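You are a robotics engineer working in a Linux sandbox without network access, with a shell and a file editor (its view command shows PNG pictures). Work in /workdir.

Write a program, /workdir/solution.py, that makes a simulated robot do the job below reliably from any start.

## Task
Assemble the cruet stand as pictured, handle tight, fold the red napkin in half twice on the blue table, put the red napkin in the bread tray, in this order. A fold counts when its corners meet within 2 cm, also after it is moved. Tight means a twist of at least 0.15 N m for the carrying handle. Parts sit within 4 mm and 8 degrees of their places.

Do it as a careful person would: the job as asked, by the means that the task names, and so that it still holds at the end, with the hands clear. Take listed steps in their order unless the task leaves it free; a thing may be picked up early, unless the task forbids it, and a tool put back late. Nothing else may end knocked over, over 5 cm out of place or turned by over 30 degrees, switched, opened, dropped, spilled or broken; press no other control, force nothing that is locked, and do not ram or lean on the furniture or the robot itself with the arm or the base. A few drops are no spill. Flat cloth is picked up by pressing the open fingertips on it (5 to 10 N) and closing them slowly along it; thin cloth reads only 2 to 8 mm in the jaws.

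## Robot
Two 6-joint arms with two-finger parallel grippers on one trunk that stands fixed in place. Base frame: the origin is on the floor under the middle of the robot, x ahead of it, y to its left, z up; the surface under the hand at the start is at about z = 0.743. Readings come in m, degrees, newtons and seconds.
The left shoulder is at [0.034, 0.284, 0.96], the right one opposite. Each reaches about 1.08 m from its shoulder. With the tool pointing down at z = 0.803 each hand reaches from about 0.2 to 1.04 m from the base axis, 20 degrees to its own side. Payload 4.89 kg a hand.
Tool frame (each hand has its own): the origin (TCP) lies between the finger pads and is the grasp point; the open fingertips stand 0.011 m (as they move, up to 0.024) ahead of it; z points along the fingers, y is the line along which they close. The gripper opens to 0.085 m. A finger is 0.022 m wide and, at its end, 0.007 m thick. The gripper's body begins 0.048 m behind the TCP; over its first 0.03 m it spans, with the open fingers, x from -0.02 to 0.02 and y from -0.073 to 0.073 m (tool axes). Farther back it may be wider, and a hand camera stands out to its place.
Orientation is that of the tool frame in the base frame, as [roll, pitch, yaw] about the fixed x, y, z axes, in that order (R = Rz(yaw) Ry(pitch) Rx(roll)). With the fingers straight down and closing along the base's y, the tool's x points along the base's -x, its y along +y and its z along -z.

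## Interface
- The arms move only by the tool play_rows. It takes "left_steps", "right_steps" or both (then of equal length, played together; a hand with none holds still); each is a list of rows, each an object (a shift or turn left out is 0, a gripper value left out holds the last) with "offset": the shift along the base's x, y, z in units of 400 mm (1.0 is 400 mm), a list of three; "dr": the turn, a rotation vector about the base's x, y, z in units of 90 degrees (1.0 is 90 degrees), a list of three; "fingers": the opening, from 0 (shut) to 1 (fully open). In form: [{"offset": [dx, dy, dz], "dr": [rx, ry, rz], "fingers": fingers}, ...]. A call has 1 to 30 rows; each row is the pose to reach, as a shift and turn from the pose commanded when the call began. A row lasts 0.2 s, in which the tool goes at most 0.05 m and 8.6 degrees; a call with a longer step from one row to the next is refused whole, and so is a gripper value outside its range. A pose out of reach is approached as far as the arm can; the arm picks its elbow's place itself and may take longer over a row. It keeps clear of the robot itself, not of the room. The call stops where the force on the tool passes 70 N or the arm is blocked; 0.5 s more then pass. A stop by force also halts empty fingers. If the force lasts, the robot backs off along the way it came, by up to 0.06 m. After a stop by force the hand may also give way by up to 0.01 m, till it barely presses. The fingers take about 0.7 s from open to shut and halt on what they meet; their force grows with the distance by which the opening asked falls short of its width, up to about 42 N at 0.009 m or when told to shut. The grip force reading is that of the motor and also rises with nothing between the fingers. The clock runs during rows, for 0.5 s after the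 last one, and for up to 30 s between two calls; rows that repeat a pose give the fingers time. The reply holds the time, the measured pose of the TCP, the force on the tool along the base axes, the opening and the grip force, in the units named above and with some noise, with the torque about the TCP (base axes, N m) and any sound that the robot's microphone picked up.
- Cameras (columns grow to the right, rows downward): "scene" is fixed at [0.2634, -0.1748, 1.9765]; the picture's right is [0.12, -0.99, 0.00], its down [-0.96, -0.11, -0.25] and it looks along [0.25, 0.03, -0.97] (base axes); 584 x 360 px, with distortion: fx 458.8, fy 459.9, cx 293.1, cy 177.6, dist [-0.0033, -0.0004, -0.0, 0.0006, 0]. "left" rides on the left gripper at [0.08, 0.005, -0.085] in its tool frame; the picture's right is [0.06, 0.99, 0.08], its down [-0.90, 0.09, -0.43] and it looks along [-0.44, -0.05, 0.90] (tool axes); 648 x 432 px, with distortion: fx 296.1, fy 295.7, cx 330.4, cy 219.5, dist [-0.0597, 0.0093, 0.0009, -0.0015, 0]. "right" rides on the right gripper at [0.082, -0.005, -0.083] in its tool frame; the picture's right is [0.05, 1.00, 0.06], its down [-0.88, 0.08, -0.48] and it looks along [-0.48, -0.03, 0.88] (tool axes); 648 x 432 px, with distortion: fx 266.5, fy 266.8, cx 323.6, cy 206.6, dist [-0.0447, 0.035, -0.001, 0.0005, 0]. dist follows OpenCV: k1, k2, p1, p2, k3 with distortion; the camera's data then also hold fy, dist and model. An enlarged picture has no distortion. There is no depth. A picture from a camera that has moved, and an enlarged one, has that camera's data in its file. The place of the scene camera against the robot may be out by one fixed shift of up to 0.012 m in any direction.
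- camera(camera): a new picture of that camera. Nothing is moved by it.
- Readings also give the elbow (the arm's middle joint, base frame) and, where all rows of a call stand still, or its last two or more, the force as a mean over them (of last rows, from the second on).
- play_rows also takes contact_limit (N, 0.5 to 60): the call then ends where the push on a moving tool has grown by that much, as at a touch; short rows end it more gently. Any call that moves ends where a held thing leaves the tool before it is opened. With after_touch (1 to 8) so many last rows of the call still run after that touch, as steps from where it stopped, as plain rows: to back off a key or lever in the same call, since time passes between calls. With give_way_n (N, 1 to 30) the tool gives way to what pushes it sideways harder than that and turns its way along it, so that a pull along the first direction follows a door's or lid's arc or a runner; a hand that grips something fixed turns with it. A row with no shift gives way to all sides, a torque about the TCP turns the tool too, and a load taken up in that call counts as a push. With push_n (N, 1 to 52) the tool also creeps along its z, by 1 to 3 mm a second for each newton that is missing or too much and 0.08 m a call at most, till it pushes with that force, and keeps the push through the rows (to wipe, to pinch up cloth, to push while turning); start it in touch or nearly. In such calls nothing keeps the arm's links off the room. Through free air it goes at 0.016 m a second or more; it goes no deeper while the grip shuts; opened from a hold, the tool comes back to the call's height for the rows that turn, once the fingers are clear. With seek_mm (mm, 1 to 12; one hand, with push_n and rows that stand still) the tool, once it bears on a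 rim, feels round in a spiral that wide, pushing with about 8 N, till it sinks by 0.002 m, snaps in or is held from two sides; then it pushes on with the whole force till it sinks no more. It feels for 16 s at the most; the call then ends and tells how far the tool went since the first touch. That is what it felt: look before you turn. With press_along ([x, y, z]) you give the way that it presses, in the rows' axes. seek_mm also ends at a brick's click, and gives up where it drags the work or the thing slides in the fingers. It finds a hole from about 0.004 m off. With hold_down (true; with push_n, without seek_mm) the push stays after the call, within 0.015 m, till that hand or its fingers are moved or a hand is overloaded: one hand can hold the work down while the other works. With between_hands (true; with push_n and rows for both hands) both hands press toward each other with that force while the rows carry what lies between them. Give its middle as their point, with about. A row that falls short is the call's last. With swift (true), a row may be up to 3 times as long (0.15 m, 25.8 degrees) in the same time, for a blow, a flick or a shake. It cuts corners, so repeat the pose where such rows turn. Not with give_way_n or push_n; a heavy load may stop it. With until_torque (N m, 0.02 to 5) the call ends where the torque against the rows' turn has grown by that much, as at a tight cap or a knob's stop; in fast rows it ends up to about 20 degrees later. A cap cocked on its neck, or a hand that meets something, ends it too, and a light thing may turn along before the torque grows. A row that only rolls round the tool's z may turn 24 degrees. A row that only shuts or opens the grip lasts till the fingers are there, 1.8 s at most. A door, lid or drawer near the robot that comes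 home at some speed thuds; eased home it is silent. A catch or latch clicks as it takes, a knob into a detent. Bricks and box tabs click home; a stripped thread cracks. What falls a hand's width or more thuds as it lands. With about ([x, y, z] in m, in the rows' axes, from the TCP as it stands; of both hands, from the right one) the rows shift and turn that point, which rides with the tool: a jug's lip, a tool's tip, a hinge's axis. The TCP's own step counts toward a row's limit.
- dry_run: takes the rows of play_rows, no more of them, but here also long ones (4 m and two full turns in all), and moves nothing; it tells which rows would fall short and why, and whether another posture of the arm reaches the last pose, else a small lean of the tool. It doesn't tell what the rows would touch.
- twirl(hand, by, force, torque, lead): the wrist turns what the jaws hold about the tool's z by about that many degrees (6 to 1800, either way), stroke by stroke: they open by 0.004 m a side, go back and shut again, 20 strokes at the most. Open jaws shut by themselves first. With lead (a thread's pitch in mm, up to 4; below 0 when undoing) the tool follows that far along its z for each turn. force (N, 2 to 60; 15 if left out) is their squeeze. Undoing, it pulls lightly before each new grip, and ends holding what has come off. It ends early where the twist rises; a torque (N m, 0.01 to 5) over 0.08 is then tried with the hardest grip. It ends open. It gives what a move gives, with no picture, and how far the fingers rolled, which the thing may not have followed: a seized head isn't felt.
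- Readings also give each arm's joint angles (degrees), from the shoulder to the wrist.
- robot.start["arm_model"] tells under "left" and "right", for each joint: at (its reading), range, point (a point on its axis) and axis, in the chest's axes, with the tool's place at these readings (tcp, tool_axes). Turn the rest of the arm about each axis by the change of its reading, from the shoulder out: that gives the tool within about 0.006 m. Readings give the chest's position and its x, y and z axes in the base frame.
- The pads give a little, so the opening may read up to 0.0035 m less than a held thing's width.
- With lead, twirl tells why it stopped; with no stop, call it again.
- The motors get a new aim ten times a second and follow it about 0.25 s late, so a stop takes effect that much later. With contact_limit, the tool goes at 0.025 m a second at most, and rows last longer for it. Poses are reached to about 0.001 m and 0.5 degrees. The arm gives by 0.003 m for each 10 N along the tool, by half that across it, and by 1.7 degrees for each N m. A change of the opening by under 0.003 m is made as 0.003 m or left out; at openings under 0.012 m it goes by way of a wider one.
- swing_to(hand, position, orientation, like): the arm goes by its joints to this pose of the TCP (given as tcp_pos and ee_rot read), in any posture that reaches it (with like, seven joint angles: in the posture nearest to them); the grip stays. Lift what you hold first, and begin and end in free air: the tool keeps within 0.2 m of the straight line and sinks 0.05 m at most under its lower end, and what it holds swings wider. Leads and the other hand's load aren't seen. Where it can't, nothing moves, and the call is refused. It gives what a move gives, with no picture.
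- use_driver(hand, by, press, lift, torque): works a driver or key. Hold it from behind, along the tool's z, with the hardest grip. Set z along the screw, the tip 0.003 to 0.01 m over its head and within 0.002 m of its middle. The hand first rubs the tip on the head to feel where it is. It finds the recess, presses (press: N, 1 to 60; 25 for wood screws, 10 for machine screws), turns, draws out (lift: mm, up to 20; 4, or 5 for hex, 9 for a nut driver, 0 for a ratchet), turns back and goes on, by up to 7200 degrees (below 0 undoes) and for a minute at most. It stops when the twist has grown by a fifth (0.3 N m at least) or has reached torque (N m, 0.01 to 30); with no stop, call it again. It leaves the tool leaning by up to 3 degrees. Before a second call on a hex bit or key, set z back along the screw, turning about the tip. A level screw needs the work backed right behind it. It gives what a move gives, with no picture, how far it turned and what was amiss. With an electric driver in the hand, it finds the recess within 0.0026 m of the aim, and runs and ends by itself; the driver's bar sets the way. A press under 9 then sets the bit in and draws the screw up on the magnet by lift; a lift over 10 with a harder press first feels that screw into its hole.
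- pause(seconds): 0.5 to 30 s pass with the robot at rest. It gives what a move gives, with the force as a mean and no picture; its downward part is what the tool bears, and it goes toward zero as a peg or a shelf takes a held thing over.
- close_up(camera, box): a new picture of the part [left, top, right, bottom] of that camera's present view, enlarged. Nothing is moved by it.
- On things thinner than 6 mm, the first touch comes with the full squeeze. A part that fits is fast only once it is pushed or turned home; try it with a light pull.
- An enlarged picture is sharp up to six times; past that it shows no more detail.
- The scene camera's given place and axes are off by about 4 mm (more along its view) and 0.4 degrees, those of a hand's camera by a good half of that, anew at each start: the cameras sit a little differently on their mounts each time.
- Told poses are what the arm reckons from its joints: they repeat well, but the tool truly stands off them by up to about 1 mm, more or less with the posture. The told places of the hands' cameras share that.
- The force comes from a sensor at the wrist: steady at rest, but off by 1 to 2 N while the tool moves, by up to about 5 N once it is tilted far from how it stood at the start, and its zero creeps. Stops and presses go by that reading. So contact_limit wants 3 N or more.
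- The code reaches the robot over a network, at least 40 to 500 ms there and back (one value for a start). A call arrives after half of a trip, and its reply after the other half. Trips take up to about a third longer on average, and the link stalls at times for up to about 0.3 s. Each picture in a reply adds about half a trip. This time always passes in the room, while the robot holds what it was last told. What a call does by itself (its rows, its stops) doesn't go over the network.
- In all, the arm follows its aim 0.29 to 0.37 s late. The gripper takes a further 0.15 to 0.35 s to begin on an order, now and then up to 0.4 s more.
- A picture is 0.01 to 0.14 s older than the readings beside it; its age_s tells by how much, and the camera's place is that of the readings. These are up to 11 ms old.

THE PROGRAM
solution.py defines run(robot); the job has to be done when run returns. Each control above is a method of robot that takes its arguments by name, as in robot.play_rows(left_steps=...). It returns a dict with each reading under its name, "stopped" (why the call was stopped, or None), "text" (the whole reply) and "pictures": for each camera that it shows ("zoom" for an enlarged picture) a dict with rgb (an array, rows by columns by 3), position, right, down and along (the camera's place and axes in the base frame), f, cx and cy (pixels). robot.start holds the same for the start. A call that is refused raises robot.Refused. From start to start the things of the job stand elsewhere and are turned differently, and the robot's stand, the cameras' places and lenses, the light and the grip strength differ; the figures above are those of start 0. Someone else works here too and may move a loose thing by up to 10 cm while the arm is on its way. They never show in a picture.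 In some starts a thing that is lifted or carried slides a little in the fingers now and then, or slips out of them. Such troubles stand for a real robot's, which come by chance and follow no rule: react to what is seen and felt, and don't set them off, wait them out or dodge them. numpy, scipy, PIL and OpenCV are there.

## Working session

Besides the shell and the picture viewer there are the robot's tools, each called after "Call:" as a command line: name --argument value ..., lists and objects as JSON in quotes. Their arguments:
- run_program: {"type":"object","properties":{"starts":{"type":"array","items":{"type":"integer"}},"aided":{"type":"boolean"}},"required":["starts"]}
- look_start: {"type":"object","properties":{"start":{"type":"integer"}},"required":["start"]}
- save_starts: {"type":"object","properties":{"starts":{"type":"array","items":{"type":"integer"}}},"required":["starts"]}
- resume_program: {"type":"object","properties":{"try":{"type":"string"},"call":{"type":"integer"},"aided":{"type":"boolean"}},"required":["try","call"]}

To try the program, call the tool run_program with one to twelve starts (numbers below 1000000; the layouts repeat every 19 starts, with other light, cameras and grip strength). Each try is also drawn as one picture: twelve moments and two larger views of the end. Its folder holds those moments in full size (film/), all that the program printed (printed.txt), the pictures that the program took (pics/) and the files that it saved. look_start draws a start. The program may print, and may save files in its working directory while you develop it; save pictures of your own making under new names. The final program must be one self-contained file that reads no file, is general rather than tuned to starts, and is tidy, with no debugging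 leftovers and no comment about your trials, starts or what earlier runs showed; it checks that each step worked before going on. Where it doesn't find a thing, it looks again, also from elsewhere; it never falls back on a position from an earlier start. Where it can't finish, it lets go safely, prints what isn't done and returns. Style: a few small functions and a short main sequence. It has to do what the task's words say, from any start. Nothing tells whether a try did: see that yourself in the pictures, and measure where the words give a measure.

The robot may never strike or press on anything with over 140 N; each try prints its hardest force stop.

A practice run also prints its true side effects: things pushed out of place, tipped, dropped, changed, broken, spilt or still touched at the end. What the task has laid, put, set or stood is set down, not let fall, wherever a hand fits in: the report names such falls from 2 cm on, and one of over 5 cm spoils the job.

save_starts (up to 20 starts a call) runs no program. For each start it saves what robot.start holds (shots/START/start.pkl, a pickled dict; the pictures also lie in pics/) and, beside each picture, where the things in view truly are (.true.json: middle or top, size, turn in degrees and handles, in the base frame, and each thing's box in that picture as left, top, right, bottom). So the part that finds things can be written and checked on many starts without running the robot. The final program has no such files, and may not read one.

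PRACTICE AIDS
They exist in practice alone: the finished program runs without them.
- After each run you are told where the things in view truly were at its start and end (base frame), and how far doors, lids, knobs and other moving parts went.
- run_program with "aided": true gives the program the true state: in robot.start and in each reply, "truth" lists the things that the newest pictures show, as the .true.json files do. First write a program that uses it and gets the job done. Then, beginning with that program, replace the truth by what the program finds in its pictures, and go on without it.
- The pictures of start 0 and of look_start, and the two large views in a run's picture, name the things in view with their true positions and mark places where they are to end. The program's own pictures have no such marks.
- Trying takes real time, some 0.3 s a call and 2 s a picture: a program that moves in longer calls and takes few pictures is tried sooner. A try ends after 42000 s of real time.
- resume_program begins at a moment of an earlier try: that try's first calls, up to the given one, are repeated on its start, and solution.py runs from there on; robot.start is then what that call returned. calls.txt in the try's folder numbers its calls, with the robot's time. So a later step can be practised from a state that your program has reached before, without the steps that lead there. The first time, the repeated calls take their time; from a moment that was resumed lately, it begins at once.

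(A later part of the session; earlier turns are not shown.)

```bash
cd /workdir; cat dev/s/f_cloth.py; cat dev/s/x_cloth.py; cat dev/s/x_res.py; cat dev/s/x_main.py
```

```text
# ---------------------------------------------------------------- handling cloth

OVERHANG, BITE_OUT, BITE_IN = 0.027, 0.015, 0.027


def front_edge(rig, table):
    """A frame on the table's front edge straight ahead of the robot, measured from above."""
    edge = Box(table.point(-table.size[0] / 2, 0), table.yaw, None)
    edge = edge._replace(centre=edge.point(0, -edge.centre[1]))
    view, left = look_down(rig, "right", edge.centre, 0.3), np.linspace(-0.25, 0.25, 50)
    offset, strength = scan(cover, view, edge.point(0, left), towards(edge.yaw + 0 * left), 0.03)
    x, agrees = robust_solve(np.c_[1 + 0 * left, -left], offset, 0.001)
    require(np.mean(agrees & (strength > 0.3)) > 0.5, "the table's edge is not found")
    return Box(edge.point(x[0], 0), edge.yaw + np.degrees(x[1]), None)


def cloth_box(views, edge, rough):
    """The box that the napkin fills, near where it should be."""
    grid = rough._replace(size=np.add(rough.size, 0.3)).grid()
    on_table = edge.local(grid)[..., 0] > 0.002
    covered = np.where(on_table, cover_all(views, grid), 0.6)
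    box = find_box(covered, span(grid - rough.centre) < 0.12, grid, [rough.size],
                   rough.yaw + np.arange(-20, 21, 2))
    print("filled", covered[(box.outside(grid) < 0) & on_table].mean(), edge.local(box.centre), box.yaw - edge.yaw)  # DEV
    require(covered[(box.outside(grid) < 0) & on_table].mean() > 0.9, "the napkin is not flat")
    return box


def find_cloth(rig, edge, rough):
    view = look_down(rig, "right", rough.centre, 0.2 + 0.5 * min(rough.size), None, 90)
    return view, cloth_box([view], edge, rough)


def trace(view, point, outward, aside, reach):
    """Move a point outward or inward, in line with the cloth's edge a little to its side."""
    points = point + aside + np.linspace(0, 0.012, 7)[:, None] * level(aside)
    offset, strength = scan(cover, view, points, outward + 0 * points, reach)
    return point + np.median(offset) * outward * (np.median(strength) > 0.25)


def cloth_corner(view, box, ahead, left, reach=0.015):
    """The cloth's corner near that corner of a box."""
    corner = box.point(*np.multiply(box.size, [ahead, left]) / 2)
    normals = ahead * towards(box.yaw), left * towards(box.yaw + 90)
    for inset, (outward, other) in product((reach + 0.005, 0.008), (normals[::-1], normals)):
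        corner = trace(view, corner, outward, -inset * other, inset)
    return corner


def holds_cloth(rig, hands):
    return all(rig.width(hand) > 0.0008 for hand in hands)


def sideways(hand, yaw, lean, roll=0):
    """The fingers slant down toward yaw, one above the other unless they are rolled."""
    return tool(yaw, lean) @ turn("z", SIDE[hand] * (90 - roll))


def scoop(rig, edge, bites):
    """Bring one finger up under cloth that overhangs the table and grip it; gives the rolls used."""
    def lower_tip(hand, back, up, width=OPEN):
        rot = sideways(hand, edge.yaw - 78 * SIDE[hand], 40, rolls[hand])
        between = width / 2 * rot[:, 1] * np.sign(rot[2, 1])
        return tips_at(bites[hand] - back * level(rot[:, 2]) + up * UP + between, rot, width)

    rolls = dict.fromkeys(bites, 0)
    for hand in bites:
        if not 0 < SIDE[hand] * posture(hand, lower_tip(hand, 0.042, 0))[0] < 170:
            rolls[hand] = 180
    require(rig.move({hand: [lower_tip(hand, 0.042, up) for up in (0.16, 0.03)] for hand in bites}),
            "the table's edge cannot be reached")
    for hand in bites:
        closing = [lower_tip(hand, 0, 0.004, width) for width in (OPEN, *np.arange(7, 1, -1) / 100, 0)]
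        ready = (rig.go(hand, lower_tip(hand, 0.042, -0.038), lower_tip(hand, 0, -0.038), contact_limit=8)
                 and rig.go(hand, *closing, step=0.01))
        rig.grip([hand], 0)
        print("scoop", hand, rolls[hand], rig.width(hand), rig.state[hand + "_contact_force"], ready)  # DEV
        require(ready and holds_cloth(rig, [hand]), "the napkin is not in the fingers")
    return rolls


def slip_out(rig, hands):
    """Open a little and draw the fingers out from under the cloth."""
    def way_out(pose):
        return [Pose(pose.pos - back * level(pose.rot[:, 2]) + up * UP, pose.rot, 0.016)
                for back, up in [(0, 0.003)] * 4 + [(0.024, 0.022), (0.035, 0.08)]]

    rig.move({hand: way_out(rig.pose(hand)) for hand in hands}, step=0.01)


def slide(rig, start, end, degrees):
    """Press on the napkin with the open fingertips and move and turn it as a whole."""
    rot = tool(-degrees)
    rig.go("right", *(tips_at(start + up * UP, rot, OPEN) for up in (0.08, 0.016)))
    rig.call("play_rows", right_steps=[{}] * 8, push_n=4)
    shares = np.r_[np.linspace(0, 1, 4 + int(max(span(end - start) / 0.012, abs(degrees) / 6))), 1]
    rig.call("play_rows", push_n=4, right_steps=[
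        {"offset": (share * (end - start) / 0.4).tolist(), "dr": [0, 0, share * degrees / 90]}
        for share in shares])
    print("slid", rig.state["right_contact_force"], rig.pose("right").pos - end, rig.state["stopped"])  # DEV
    rig.shift("right", 0.06 * UP, step=0.02)


# ---------------------------------------------------------------- folding

def pinch_middle(rig, edge, napkin):
    """Pinch up the napkin at both ends of its middle line, the left hand at the near end."""
    spots = {hand: napkin.point(-0.14 * side, 0) for hand, side in SIDE.items()}
    rots = {hand: max((tool(napkin.yaw, lean) for lean in range(0, 45, 3)), key=lambda rot: all(
        within_reach(hand, tips_at(spots[hand] + [0.01, 0, up], rot), 0.01) for up in (0, 0.17)))
        for hand in SIDE}

    def over(hand, up, aside=0):
        return tips_at(spots[hand] + [0, aside * SIDE[hand], up], rots[hand], 0.04)

    rig.move({hand: [over(hand, 0.22, 0.12), over(hand, 0.14)] for hand in SIDE})
    views = [rig.look(hand) for hand in SIDE]
    require(span(cloth_box(views, edge, napkin).centre - napkin.centre) < 0.012, "the napkin moved")
    for hand, view, inset in zip(SIDE, views, (0.0335, -0.0135)):
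        corners = [cloth_corner(view, napkin, -SIDE[hand], left) for left in (1, -1)]
        print("corners", corners, span(corners[0] - corners[1]), np.degrees(np.arcsin(-rots[hand][2, 0])))  # DEV
        spots[hand] = np.mean(corners, 0) + inset * towards(napkin.yaw)
    require(rig.move({hand: [over(hand, 0.05), over(hand, 0.01)] for hand in SIDE}),
            "the way to the napkin is blocked")
    rig.grip(SIDE, *[0.04] * 7, 0.03, 0.02, 0, 0, push_n=7)
    return spots


def fold_once(rig, edge, napkin, lane):
    """Lift the napkin by its middle line and lay it down double, one end over the table's edge."""
    spots = pinch_middle(rig, edge, find_cloth(rig, edge, napkin)[1])
    gripped, line = holds_cloth(rig, SIDE), spots["right"] - spots["left"]
    crease = Box(edge.point(0.0335 - OVERHANG, lane + 0.075), edge.yaw + 2, None)

    def laying(hand, ahead):
        rot = rig.pose(hand).rot
        turned = turn("z", crease.yaw - heading(line)) @ rot
        return [tips_at(spots[hand] + 0.17 * UP, rot),
                *(tips_at(crease.point(ahead, -0.185 * share, 0.012 + 0.158 * share), turned)
                  for share in np.linspace(1, 0, 15))]

    if gripped:
        print("lay",  # DEV
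        rig.move({"left": laying("left", 0), "right": laying("right", span(line))}, step=0.02)
        , rig.width("left"), rig.width("right"))  # DEV
    rig.grip(SIDE, 0.045)
    rig.move({hand: [raised(rig.pose(hand), 0.1)] for hand in SIDE}, step=0.03)
    park(rig, "left")
    require(gripped, "the napkin is not in the fingers")
    return Box(crease.point(0.131, -0.075), crease.yaw, (0.325, 0.16))


def fold_again(rig, edge, strip):
    """Take the strip's near corners over the table's edge and lay them on its far corners."""
    view, strip = find_cloth(rig, edge, strip)
    ahead, left = towards(edge.yaw), towards(edge.yaw + 90)
    print("far", edge.local(cloth_corner(view, strip, 1, -1)), edge.local(cloth_corner(view, strip, 1, 1)))  # DEV
    bites = {}
    for hand in ("right", "left"):
        rim = edge.point(0, edge.local(strip.point(-0.14, 0.08 * SIDE[hand]))[1])
        rim = trace(view, rim, SIDE[hand] * left, 0.006 * ahead, 0.015)
        print("rim", edge.local(rim))  # DEV
        bites[hand] = rim - BITE_OUT * ahead - BITE_IN * SIDE[hand] * left
    rolls = scoop(rig, edge, bites)
    show("scooped", edge, rig)  # DEV

    def lead(*stations, step):
        print("lead",  # DEV
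        rig.move({hand: [tips_at(bites[hand] + shift + up * UP,
                                 sideways(hand, edge.yaw - yaw * SIDE[hand], lean, rolls[hand] + roll))
                         for shift, up, yaw, lean, roll in stations] for hand in bites}, step)
        )  # DEV

    lead((0.005 * ahead, 0.025, 78, 38, 25), (0.05 * ahead, 0.075, 82, 30, 85),
         (0.15 * ahead, 0.12, 85, 28, 115), (0.21 * ahead, 0.085, 88, 28, 135), step=0.02)
    far = cloth_corner(rig.look("right"), strip._replace(centre=strip.point(-0.012, 0)), 1, -1, 0.022)
    show("apex", edge, rig); print("far", edge.local(far))  # DEV
    shift = far - 0.0215 * ahead + 0.0175 * left - bites["right"]
    lead((shift - 0.03 * ahead, 0.05, 90, 28, 150), (shift, 0.015, 90, 28, 165), step=0.012)
    show("laid", edge, rig)  # DEV
    slip_out(rig, bites)
    park(rig, "left")
    return Box(far - 0.08 * (ahead - left), edge.yaw, (0.16, 0.16))


# ---------------------------------------------------------------- the bread tray

def turn_to_edge(rig, edge, square):
    """Turn the folded napkin so that its four corners stand out over the table's edge."""
    view, square = find_cloth(rig, edge, square)
    print("square", [edge.local(cloth_corner(view, square, a, b)) for a in (1, -1) for b in (-1, 1)])  # DEV
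    rig.look("right", square.centre, 0.11)  # DEV
    corner = square.local(cloth_corner(view, square, 1, -1))
    goal = edge.point(-corner[1] - OVERHANG, edge.local(square.centre)[1])
    slide(rig, square.centre, goal, edge.yaw - 90 - square.yaw)
    return Box(goal, edge.yaw, square.size)


def find_tray(rig, table, edge, square):
    """The tray's rim, to the right of the napkin."""
    right = edge.local(square.centre)[1] - 0.34
    views = [look_down(rig, "right", edge.point(0.2, right + more), 0.38, None, 90) for more in (0.05, -0.08)]
    grid = Box(edge.point(0.26, right, 0.02), edge.yaw, (0.6, 0.7)).grid()
    covered = cover_all(views, grid) & (table.outside(grid) < -0.01)
    tray = find_box(covered, square.outside(grid) > 0.1, grid, [[side] * 2 for side in (0.215, 0.23, 0.245)],
                    edge.yaw + np.arange(-44, 45, 4))
    tray, share = fit_box(look_down(rig, "right", tray.centre, 0.34, None, tray.yaw), tray, 0.015, 0.001)
    print("tray", edge.local(tray.centre), tray.yaw - edge.yaw, tray.size, share)  # DEV
    require(share > 0.5, "the bread tray is not found")
    return tray._replace(centre=at_height(tray.centre, edge.centre[2] + 0.005))


def lay_in_tray(rig, edge, square, tray):
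    """Carry the folded napkin by its four corners and draw it down flat into the tray."""
    view, square = find_cloth(rig, edge, square)
    ahead, left = towards(edge.yaw), towards(edge.yaw + 90)
    rim = edge.point(0, edge.local(square.point(-0.06, -0.08))[1])
    bite = trace(view, rim, -left, 0.006 * ahead, 0.015) - BITE_OUT * ahead + BITE_IN * left
    roll = scoop(rig, edge, {"right": bite})["right"]
    show("t scooped", edge, rig)  # DEV
    way = Box(tray.point(-0.05, 0.062, -0.005), tray.yaw - 45, None)
    rot, laid = rig.pose("right").rot, sideways("right", tray.yaw - 12, 32, roll)
    hung = sideways("right", tray.yaw - 12, 40, roll)
    print("carry",  # DEV
    rig.go("right", *(tips_at(bite + aside * (ahead + left) + up * UP, rot)
                      for aside, up in ((0, 0.02), (0.05, 0.12), (0.085, 0.26))),
           tips_at(way.point(0.2, 0, 0.26), hung), step=0.02)
    ,  # DEV
    rig.go("right", tips_at(way.point(0.2, 0, 0.225), hung), tips_at(way.point(0.1, 0, 0.13), hung),
           tips_at(way.point(0.02, 0, 0.04), laid), tips_at(way.point(0, 0, 0.016), laid), step=0.012)
    )  # DEV
    slip_out(rig, ["right"])
    look_down(rig, "right", tray.centre, 0.3, 0.16, tray.yaw)  # DEV


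def run(robot):
    rig = Rig(robot)
    try:
        table, napkin = find_table(rig)
        park(rig, "left")
        edge = front_edge(rig, table)
        t = [TR[k][0] for k in TR if "stand" in k and "leaflet" not in k][0]
        stand = Box(np.array(t["centre"]), t["yaw"], t["size"][:2])
        napkin = napkin._replace(centre=at_height(napkin.centre, edge.centre[2]))
        lane = min(edge.local(stand.grid())[..., 1].min() - 0.2, max(edge.local(napkin.centre)[1] - 0.05, 0))
        show("flat", edge, rig)
        strip = fold_once(rig, edge, napkin, lane); show("RESULT f1", edge, rig)
        square = fold_again(rig, edge, strip); show("RESULT f2", edge, rig)
        square = turn_to_edge(rig, edge, square); show("spun", edge, rig)
        tray = find_tray(rig, table, edge, square)
        lay_in_tray(rig, edge, square, tray); show("RESULT tray", tray, rig)
    except Failed as trouble:
        print("Not done:", trouble)


def run(robot):
    rig, table, edge = resumed(robot)
    strip = Box(at_height(TR["red napkin"][0]["centre"], edge.centre[2]), edge.yaw, (0.325, 0.16))
    _play = Rig.play
    def play(self, rows, options, tolerance=0.004):
        who = _who(); n = 5 if "scoop" in who and len(rows[0]) == 1 and not options else 6 if "lead" in who else 30
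        for i in range(0, len(rows), n):
            ok = _play(self, rows[i:i + n], options, tolerance)
            if n < 30 or options: show("step", edge, rig); snap(rig, "step", SIDE)
        return ok
    Rig.play = play
    square = fold_again(rig, edge, strip); show("RESULT f2", edge, rig); snap(rig, "end", SIDE)


def run(robot):
    rig = Rig(robot)
    try:
        table, napkin = find_table(rig)
        kit = Kit(rig, table, napkin)
        assemble(kit)
    except Failed as trouble:
        print("Not done:", trouble)
```

```bash
cd /workdir; cat dev/s/b_see.py dev/s/c_table.py
```

```text
# ---------------------------------------------------------------- seeing

CELL = 0.002


class Box(namedtuple("Box", "centre yaw size")):
    """A level rectangle; its size is given along its yaw and across it."""

    def point(self, ahead, left, up=0.0):
        local = np.stack(np.broadcast_arrays(ahead, left, up), -1)
        return self.centre + local @ turn("z", self.yaw).T

    def local(self, points):
        return (points - self.centre) @ turn("z", self.yaw)

    def outside(self, points):
        """How far points lie outside; below zero within."""
        return np.max(abs(self.local(points)[..., :2]) - np.array(self.size) / 2, -1)

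    def grid(self, cell=CELL):
        ahead, left = (np.arange(-side / 2, side / 2 + cell / 2, cell) for side in self.size)
        return self.point(ahead[:, None], left)


def log_colour(view, points):
    return np.log(view.colours(points) + 10)


def cover(view, points):
    """From 0 where a view shows the blue table to 1 where it shows anything else."""
    small = cv2.resize(view.picture["rgb"], (108, 72), interpolation=cv2.INTER_AREA)
    lit = np.log(small[small[..., 2] > 45] + 10.0)
    blueness = 2 * lit[:, 2] - lit[:, 0] - lit[:, 1]
    change = log_colour(view, points) - np.median(lit[blueness >= np.quantile(blueness, 0.9)], 0)
    unlike = np.maximum(change[..., :2].max(-1) - change[..., 2], -0.5 - change[..., 2])
    return np.clip(np.nan_to_num(unlike, nan=1) / 0.3 - 0.5, 0, 1)


def looks(view, points):
    """Colours, with the most weight on whether they are the table's."""
    return np.dstack([cover(view, points), 0.12 * np.sqrt(view.colours(points))])


def cover_all(views, points):
    """Where none of the views shows the table."""
    return np.min([ndimage.uniform_filter(cover(view, points), 2) for view in views], 0) > 0.2


def scan(signal, view, points, normals, reach):
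    """Offsets along the normals to a colour's sharpest change or a value's steepest fall."""
    steps = np.linspace(-reach, reach, 61)
    values = signal(view, points[:, None] + steps[:, None] * normals[:, None])
    slope = 5 * np.nan_to_num(ndimage.gaussian_filter1d(values, 2, axis=1, order=1))
    strength = np.linalg.norm(slope, axis=-1) if slope.ndim == 3 else -slope
    return steps[strength.argmax(1)], strength.max(1)


def robust_solve(matrix, values, noise):
    """A linear fit that ignores outliers, and the share of values that agree with it."""
    fit = least_squares(lambda x: matrix @ x - values, np.zeros(matrix.shape[1]),
                        loss="soft_l1", f_scale=noise)
    fit = least_squares(lambda x: matrix @ x - values, fit.x, loss="arctan", f_scale=noise)
    return fit.x, abs(fit.fun) < 2 * noise


def fit_box(view, box, reach, noise):
    """Fit a box to an outline on the blue table; gives the share of the outline found too."""
    for _ in range(2):
        normal = towards(np.repeat([0, 90, 180, 270], 30))
        along = np.tile(np.linspace(-0.42, 0.42, 30), 4) * (abs(normal[:, 1::-1]) @ box.size)
        local = normal * [*box.size, 0] / 2 + along[:, None] * np.cross(UP, normal)
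        offset, strength = scan(cover, view, box.point(*local.T),
                                normal @ turn("z", box.yaw).T, reach)
        matrix = np.c_[normal[:, :2], -along, abs(normal[:, :2]) @ box.size / 2]
        seen = strength > 0.3
        x, agrees = robust_solve(matrix * seen[:, None], offset * seen, noise)
        box = Box(box.point(*x[:2]), box.yaw + np.degrees(x[2]), (1 + x[3]) * np.array(box.size))
        reach = max(reach / 2, 6 * noise)
    return box, np.mean(agrees & seen)


def find_box(covered, allowed, grid, sizes, yaws):
    """The box of one of these sizes that is best filled and has the table all round it."""
    best, side = (-np.inf, None), 2 * CELL * (0.85 * np.max(sizes) // CELL)
    offsets = Box(np.zeros(3), heading(grid[1, 0] - grid[0, 0]), (side, side)).grid()
    for size, yaw in product(sizes, yaws):
        outside = Box(np.zeros(3), yaw, size).outside(offsets)
        within, border = outside < -0.003, abs(outside - 0.011) < 0.008
        weights = 2 * within / within.sum() - border / border.sum()
        score = cv2.filter2D(np.float32(covered), -1, weights) - 9 * ~allowed
        if score.max() > best[0]:
            best = score.max(), Box(grid.reshape(-1, 3)[score.argmax()], yaw, np.array(size))
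    return best[1]


def ring(centre, radius, count=24):
    return centre + radius * towards(np.arange(count) * 360 / count)


def fit_outline(view, centre, outline, reach, gap, yaws=(0,)):
    """Find a level outline near a point; gives its place, its yaw and the share of it that shows."""
    normals = np.cross(np.roll(outline, -1, 0) - np.roll(outline, 1, 0), UP)
    normals /= span(normals)[:, None]
    places = Box(centre, 0, [2 * reach] * 2).grid(0.8 * gap).reshape(-1, 1, 3)

    def contrast(yaw):
        inner, outer = (looks(view, places + (outline + side * normals) @ turn("z", yaw).T)
                        for side in (-gap, gap))
        return np.minimum(np.nan_to_num(np.linalg.norm(inner - outer, axis=-1)), 280 * gap).mean(1)

    scores = np.array([contrast(yaw) for yaw in yaws])
    centre, yaw = places[scores.max(0).argmax(), 0], yaws[scores.max(1).argmax()]
    matrix = np.c_[normals + UP, np.cross(outline, normals)[:, 2].round(6)]
    for _ in range(2):
        rot = turn("z", yaw)
        offset, strength = scan(looks, view, centre + outline @ rot.T, normals @ rot.T, 2.2 * gap)
        x, agrees = robust_solve(matrix, offset, gap / 3)
        centre, yaw = centre + rot @ at_height(x, 0), yaw + np.degrees(x[3])
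    return centre, yaw, np.mean(agrees & (strength > 0.04)) * (abs(x[2]) < 1.2 * gap)


def fit_circle(view, centre, radius, reach):
    return fit_outline(view, centre, ring(0, radius, 48), reach, 0.0009)[::2]


def on_plane(view, pixels, z):
    """Where the rays of these pixels meet a height."""
    lens = view.picture
    matrix = [[lens["f"], 0, lens["cx"]], [0, lens.get("fy", lens["f"]), lens["cy"]], [0, 0, 1]]
    flat = cv2.undistortPoints(pixels[:, None], np.array(matrix), np.array(lens["dist"]))[:, 0]
    rays = np.c_[flat, np.ones(len(flat))] @ view.axes
    return view.eye + rays * (z - view.eye[2]) / rays[:, 2:]


def fit_mount(views, napkin):
    """The camera correction with which all views put the napkin's checks at the same places."""
    cell, patch = 0.001, napkin._replace(size=(0.28, 0.28))
    maps = [np.nan_to_num(log_colour(view, patch.grid(cell))[..., 1], nan=3) for view in views]
    maps = [np.uint8(128 + 120 * np.tanh(3 * (m - ndimage.gaussian_filter(m, 14)))) for m in maps]
    marks = cv2.goodFeaturesToTrack(maps[0], 120, 0.2, 15, blockSize=9)
    pixels = []
    for view, image in zip(views, maps):
        moved = cv2.calcOpticalFlowPyrLK(maps[0], image, marks, None, maxLevel=1)[0][:, 0]
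        pixels.append(np.stack(view.pixels(patch.point(*(moved.T[::-1] * cell - 0.14))), -1))

    def scatter(mount):
        points = np.array([on_plane(View(view.picture, view.rot, mount), seen, patch.centre[2])
                           for view, seen in zip(views, pixels)])
        return np.r_[(points[1:] - points[0])[..., :2].ravel(), 0.03 * mount]

    mount = least_squares(scatter, np.zeros(6), loss="soft_l1", f_scale=0.0005).x
    return least_squares(scatter, mount, loss="cauchy", f_scale=0.0003).x


# ---------------------------------------------------------------- the table

NAPKIN = 0.323
ROUGH_HEIGHT = 0.743


def require(done, complaint):
    if not done:
        raise Failed(complaint)


def persist(rig, step, attempts):
    """Try a step till it works; it is told how many attempts went before."""
    for attempt in range(attempts):
        try:
            return step(attempt)
        except (Failed, rig.robot.Refused) as trouble:
            require(attempt < attempts - 1, str(trouble))
            print("Trying again:", trouble)


def rise(rig, hand, z):
    climb = z - rig.pose(hand).pos[2]
    if climb > 0.005:
        rig.shift(hand, climb * UP)


def park(rig, hand):
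    rise(rig, hand, ROUGH_HEIGHT + 0.22)
    rig.go(hand, Pose(np.array([0.48, 0.45 * SIDE[hand], ROUGH_HEIGHT + 0.33]), tool(0)))


def look_down(rig, hand, point, height, radius=None, yaw=0.0, lean=-15.0):
    """A picture with the hand's camera right over a point."""
    pose = camera_over(rig, hand, point + height * UP, yaw, lean)
    rise(rig, hand, min(pose.pos[2], ROUGH_HEIGHT + 0.21))
    rig.go(hand, pose)
    require(np.linalg.norm(rig.pose(hand).pos - pose.pos) < 0.03, "a view cannot be reached")
    return rig.look(hand, point, radius) if radius else rig.look(hand)


def table_outline(covered, grid):
    """The rectangle round the largest blue area, its yaw pointing away from the robot."""
    blue = ndimage.binary_opening(~covered, iterations=2)
    labels, _ = ndimage.label(ndimage.binary_dilation(blue, iterations=8))
    points = grid[blue & (labels == np.bincount(labels[blue], minlength=1).argmax())]
    require(len(points) * CELL ** 2 > 0.1, "the blue table is not in view")
    centre, size, angle = cv2.minAreaRect(np.float32(points[:, :2]))
    return Box(at_height(centre, grid[0, 0, 2]), wrap(angle, 90), np.sort(size))


def feel_height(rig, hand, point):
    """The height of the surface at a point, by a light touch."""
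    rot = tool(0)
    require(rig.go(hand, tips_at(point + 0.22 * UP, rot, 0), tips_at(point + 0.03 * UP, rot, 0)),
            "the way down to the table is blocked")
    rig.call("play_rows", **{hand + "_steps": [{}] * 20}, push_n=5)
    z = rig.tips(hand)[2]
    rig.go(hand, tips_at(point + 0.03 * UP, rot), tips_at(point + 0.2 * UP, rot, OPEN))
    return z


def calibrate(rig, hand, napkin):
    """Learn how a hand's camera sits from four views of the napkin."""
    views = [look_down(rig, hand, napkin.centre - 0.05 * towards(yaw), height, None, yaw, lean)
             for yaw, height, lean in ((0, 0.36, -20), (-120, 0.28, 0), (0, 0.28, 0), (120, 0.28, 0))]
    mount = fit_mount(views, napkin)
    if np.linalg.norm(mount[:3]) < 0.015 and np.linalg.norm(mount[3:]) < 0.03:
        rig.mount[hand] = mount


def find_table(rig):
    """The table's top and the napkin on it; calibrates both hand cameras."""
    views = [view for view, _ in rig.first.values()]
    for x, y in ((0.6, 0.24), (0.68, 0.3)):
        rig.move({hand: [camera_over(rig, hand, np.array([x, y * side, ROUGH_HEIGHT + 0.45]), 0, -18)
                         ._replace(width=OPEN)] for hand, side in SIDE.items()})
        views += [rig.look(hand) for hand in SIDE]
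    grid = Box(np.array([0.72, 0, ROUGH_HEIGHT]), 0, (1.0, 1.7)).grid()
    covered = cover_all(views, grid)
    table = table_outline(covered, grid)
    napkin = find_box(covered, table.outside(grid) < -0.1, grid, [[NAPKIN] * 2], range(-44, 45, 4))
    park(rig, "left")
    z = feel_height(rig, "right", napkin.centre)
    napkin = napkin._replace(centre=at_height(napkin.centre, z + 0.001))
    calibrate(rig, "right", napkin)
    park(rig, "right")
    calibrate(rig, "left", napkin)
    table = table._replace(centre=at_height(table.centre, z - 0.001), size=table.size + 0.1)
    return table_outline(cover_all(views, table.grid()), table.grid()), napkin
```

```bash
cd /workdir; cat dev/s/d_kit.py
```

```text
# ---------------------------------------------------------------- finding the kit

# In mm at the kit's nominal size: a part's radius by height, the rim that shows from above and
# its height, where the fingertips end on it and its width there, where it is held when it lies,
# and the heights of its foot over the table where it enters its place and where it is home.
Shape = namedtuple("Shape", "levels radii radius rim tips width waist entry home")
SHAPES = {
    "cruet": Shape((0, 54, 66.5, 78, 92, 96), (22.2, 23.5, 20, 10, 10, 11.9),
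                   6.85, 96, 77, 23.8, 42, 26, 12),
    "handle": Shape((0, 4, 20, 98, 104, 122, 128), (12.2, 12.2, 4.7, 4.7, 13.2, 13.2, 6.5),
                    13.3, 118, 96, 26.2, 112, 38, 29),
    "pot": Shape((0, 42, 49, 53), (16, 16.5, 13.5, 7), 16.5, 40, 26, 33, 30, 26, 12),
    "cork": Shape((0, 10, 11, 23), (6, 6.6, 10.3, 10.3), 10.3, 22, 14, 20.6, 17, 108, 96),
}
SLANTED_CORK = (0.5, 3, 11, 13, 23.5, 26, 27.5), (2.5, 6, 6.6, 10.3, 10.3, 7.5, 3)
STAND_SIZE, STAND_TOP = np.array([0.132, 0.160]), 0.026
SOCKETS = {"cruet": (0.0317, 0.0437, 0.0242), "pot": (-0.0369, 0.0437, 0.0172)}
NAMES = {"cruet": ("oil cruet", "vinegar cruet"), "pot": ("salt pot", "paprika pot")}
ORDER = ("handle", *NAMES["cruet"], *NAMES["pot"], "cork", "cork")
RED_LIMIT = {"cruet": 0.05, "pot": 0.4}
HAND = "left"
Part = namedtuple("Part", "name shape foot axis", defaults=[UP])


def redness(view, points):
    colours = log_colour(view, points[None])[0]
    return np.mean(np.nan_to_num(colours[:, 0] - colours[:, 1]))


def name_of(kind, view, points):
    return NAMES[kind][int(redness(view, points) > RED_LIMIT[kind])] if kind in NAMES else kind


def waist_of(part):
    return part.foot + part.shape.waist * part.axis


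def gap_to(part, points):
    """How far points lie outside a part."""
    levels, radii = part.shape.levels, np.maximum.accumulate(part.shape.radii[::-1])[::-1]
    along = (points - part.foot) @ part.axis
    aside = np.linalg.norm(np.cross(points - part.foot, part.axis), axis=-1)
    return np.max([aside - np.interp(along, levels, radii), along - levels[-1], -along], 0)


def silhouette(levels, radii):
    """Evenly spaced points round a lying part."""
    corners = np.c_[np.r_[levels, levels[::-1], levels[0]], np.r_[-radii, radii[::-1], -radii[0]]]
    run = np.r_[0, np.cumsum(span(np.diff(corners, axis=0)))]
    marks = np.linspace(0, run[-1], 64, endpoint=False)
    return np.stack([np.interp(marks, run, values) for values in (*corners.T, 0 * run)], -1)


class Kit:
    """What is known of the stand and its parts."""

    def __init__(self, rig, table, napkin):
        self.rig, self.table, self.napkin = rig, table, napkin
        self.z = table.centre[2]
        self.corner = Box(table.point(*table.size * [-0.5, 0.5]), table.yaw, None)
        self.grid = Box(self.corner.point(0.25, -0.28, 0.012), table.yaw, (0.7, 0.8)).grid()
        self.stand = self.scale = self.leaflet = self.before = None
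        self.sockets, self.loose, self.fitted, self.blocked = {"handle": (0, 0)}, [], [], []

    def shape(self, kind):
        return Shape(*(self.scale / 1000 * np.array(sizes) for sizes in SHAPES[kind]))

    def place(self, socket, height):
        """The point of a part's place at a height over the table."""
        return at_height(self.stand.point(*self.sockets[socket][:2]), self.z + height)

    def parts(self):
        return self.loose + [Part(socket, shape, self.place(socket, shape.home))
                             for socket, shape in self.fitted]

    def changed(self, views):
        """Where all views show other colours than in the first survey."""
        maps = np.array([log_colour(view, self.grid) for view in views])
        self.before = maps if self.before is None else self.before
        change = maps - self.before
        change = abs(change - np.nanmedian(change, (1, 2), keepdims=True)).max(-1)
        return ndimage.uniform_filter(np.nan_to_num(np.fmin.reduce(change)), 3) > 0.17

    def survey(self, shift):
        """Look over the table's left half and find the leaflet, the stand and the loose parts."""
        spots = ((0.08, 0.36), (0.08, 0.17), (0.08, 0), (0.3, 0), (0.3, 0.15), (0.28, 0.33))
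        views = [look_down(self.rig, HAND, self.corner.point(ahead + shift, -right - shift), 0.35)
                 for ahead, right in spots]
        grid, covered = self.grid, cover_all(views, self.grid)
        ahead, left, _ = np.moveaxis(self.corner.local(grid), -1, 0)
        open_rows = covered[:, abs(left[0] + 0.26) < 0.16].mean(1) < 0.85
        self.leaflet = ahead[open_rows & (ahead[:, 0] < 0.52), 0].max()
        self.napkin = find_box(covered, span(grid - self.napkin.centre) < 0.12, grid,
                               [self.napkin.size], self.napkin.yaw + np.arange(-12, 13, 3))
        bare = (self.napkin.outside(grid) > 0.008) & (self.table.outside(grid) < 0)
        sizes = np.outer([self.scale] if self.scale else [0.95, 1.02, 1.09], STAND_SIZE)
        self.measure_stand(find_box(covered, bare & (ahead < self.leaflet) & (left > -0.5), grid,
                                    sizes, range(-90, 90, 6)))
        bare &= (self.stand.outside(grid) > 0.004) & (left > self.corner.local(self.napkin.centre)[1])
        things = np.where(bare, covered & ~ndimage.grey_opening(covered, 33), self.changed(views))
        self.list_parts(things & (ahead > 0) & (ahead < self.leaflet + 0.03))

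    def list_parts(self, things):
        """Take a close look at the marked spots, the largest first, till all parts are found."""
        depth, fits = CELL * ndimage.distance_transform_edt(things), []
        self.loose, sure = [], []
        while len(sure) + len(self.fitted) < len(ORDER) and len(fits) < 14:
            for part in sure + self.parts()[len(self.loose):]:
                for height in np.linspace(0, part.shape.levels[-1], 12):
                    near = span(self.grid - part.foot - height * part.axis)
                    depth[near < part.shape.radii.max() + 0.006] = 0
            if depth.max() < 0.005:
                break
            spot = self.grid.reshape(-1, 3)[depth.argmax()]
            depth[span(self.grid - spot) < 0.02] = 0
            with suppress(Failed):
                fits.append(self.examine(spot, SHAPES))
            self.loose, sure, wanted = [], [], list(ORDER[len(self.fitted):])
            for share, part in sorted(fits, key=lambda fit: -fit[0]):
                apart = all(gap_to(other, waist_of(part)) > 0.004 for other in self.parts())
                if share > 0.58 and part.name in wanted and apart:
                    wanted.remove(part.name)
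                    self.loose.append(part)
                    sure += [part] * int(share > 0.74)
        print([(p.name, p.foot, p.axis.round(2)) for p in self.loose], self.stand)  # DEV

    def measure_stand(self, rough):
        """Fit the stand's outline from above; reads its sockets' colours the first time."""
        top = at_height(rough.centre, self.z + STAND_TOP * (self.scale or 1))
        view = look_down(self.rig, HAND, top, 0.3, 0.13)
        stand, share = fit_box(view, rough._replace(centre=top), 0.018, 0.0004)
        scale = stand.size[0] / STAND_SIZE[0]
        if self.stand is None and share > 0.6 and abs(scale - 1) < 0.13:
            self.scale, self.stand = scale, self.read_sockets(view, stand, scale)
        require(self.stand and share > 0.4 and abs(scale - self.scale) < 0.02,
                "the cruet stand is not found")
        self.stand = stand._replace(yaw=self.stand.yaw + wrap(stand.yaw - self.stand.yaw, 180))

    def read_sockets(self, view, stand, scale):
        """Turn the stand's frame to its large sockets, and note which colour is where."""
        def rims(kind):
            ahead, left, radius = scale * np.array(SOCKETS[kind])
            return [(ahead, side * left, radius) for side in (1, -1)]

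        stand = max(stand, stand._replace(yaw=stand.yaw + 180), key=lambda box: sum(
            fit_circle(view, box.point(*rim[:2]), rim[2], 0.002)[1]
            for kind in SOCKETS for rim in rims(kind)))
        for kind, names in NAMES.items():
            self.sockets.update(zip(names, sorted(rims(kind), key=lambda rim: redness(
                view, ring(stand.point(*rim[:2], -0.015), 0.006)))))
        return stand

    def standing(self, view, kind, spot, reach):
        """How surely a view from above shows this kind of part on end near a spot, and the part."""
        shape = self.shape(kind)
        centre, share = fit_circle(view, spot + shape.rim * UP, shape.radius, reach)
        top = log_colour(view, ring(centre, np.linspace(0, 0.005, 9)[:, None, None])).max(-1)
        body = ring(centre, 0.67 * shape.radii.max())
        if kind == "cruet":
            lip = ring(centre, 1.35 * shape.radius)[None]
            share *= np.median(log_colour(view, lip).max(-1)) - np.median(top) > 0.2
        elif kind == "pot":
            share *= 1.1 * (np.median(top) - np.quantile(top, 0.03) > 0.3)
        share *= np.median(cover(view, body[None])) > 0.2
        if kind == "cork" and fit_circle(view, centre, shape.radii[0], 0.002)[1] > 0.65:
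            return share - 0.1, Part(kind, shape, centre, -UP)
        return share - 0.1, Part(name_of(kind, view, body), shape, at_height(centre, spot[2]))

    def lying(self, view, kind, spot):
        """How surely a view from above shows this kind of part on its side, and the part."""
        shape = self.shape(kind)
        levels, radii = np.array(SLANTED_CORK) * self.scale / 1000 if kind == "cork" else shape[:2]
        waist, yaw, share = fit_outline(view, spot + radii.max() * UP,
                                        silhouette(levels - shape.waist, radii),
                                        radii.max() + 0.008, 0.002, range(0, 360, 4))
        axis = turn("z", yaw) @ turn("y", 75 if kind == "cork" else 89.5) @ UP
        name = name_of(kind, view, ring(waist - 0.5 * shape.waist * axis, 0.6 * radii.max()))
        return share + 2 * levels[-1] - 0.13, Part(name, shape, waist - shape.waist * axis, axis)

    def examine(self, spot, kinds):
        """How surely a look from above shows one of these kinds of part at a spot, and the part."""
        spot = at_height(spot, self.stand.centre[2] if self.stand.outside(spot) < 0 else self.z)
        view = look_down(self.rig, HAND, spot + 0.05 * UP, 0.27, 0.05)
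        fits = [self.standing(view, kind, spot, 0.018) for kind in kinds]
        if max(share for share, _ in fits) < 0.75:
            view = self.rig.look(HAND, spot, 0.13)
            fits += [self.lying(view, kind, spot) for kind in kinds]
        print("examine", spot, max(fits, key=lambda fit: fit[0])[1].name, [int(100 * f[0]) for f in fits])  # DEV
        return max(fits, key=lambda fit: fit[0] + 5 * fit[1].shape.radii.max())

    def clearance(self, points, without=None):
        """How far these points stay from what stands on and beside the table."""
        height = points[..., 2] - self.z
        ahead, left, _ = np.moveaxis(self.corner.local(points), -1, 0)
        gaps = [np.maximum(self.stand.outside(points), height - STAND_TOP * self.scale),
                np.maximum(self.leaflet - ahead, 0.5 * height - 0.86 * (ahead - self.leaflet) - 0.01),
                np.maximum(0.04 - left, height - 0.06), np.maximum(0.08 - left, height - 0.14)]
        gaps += [gap_to(part, points) for part in self.parts() if part is not without]
        return np.min(gaps, 0).min(-1)
```

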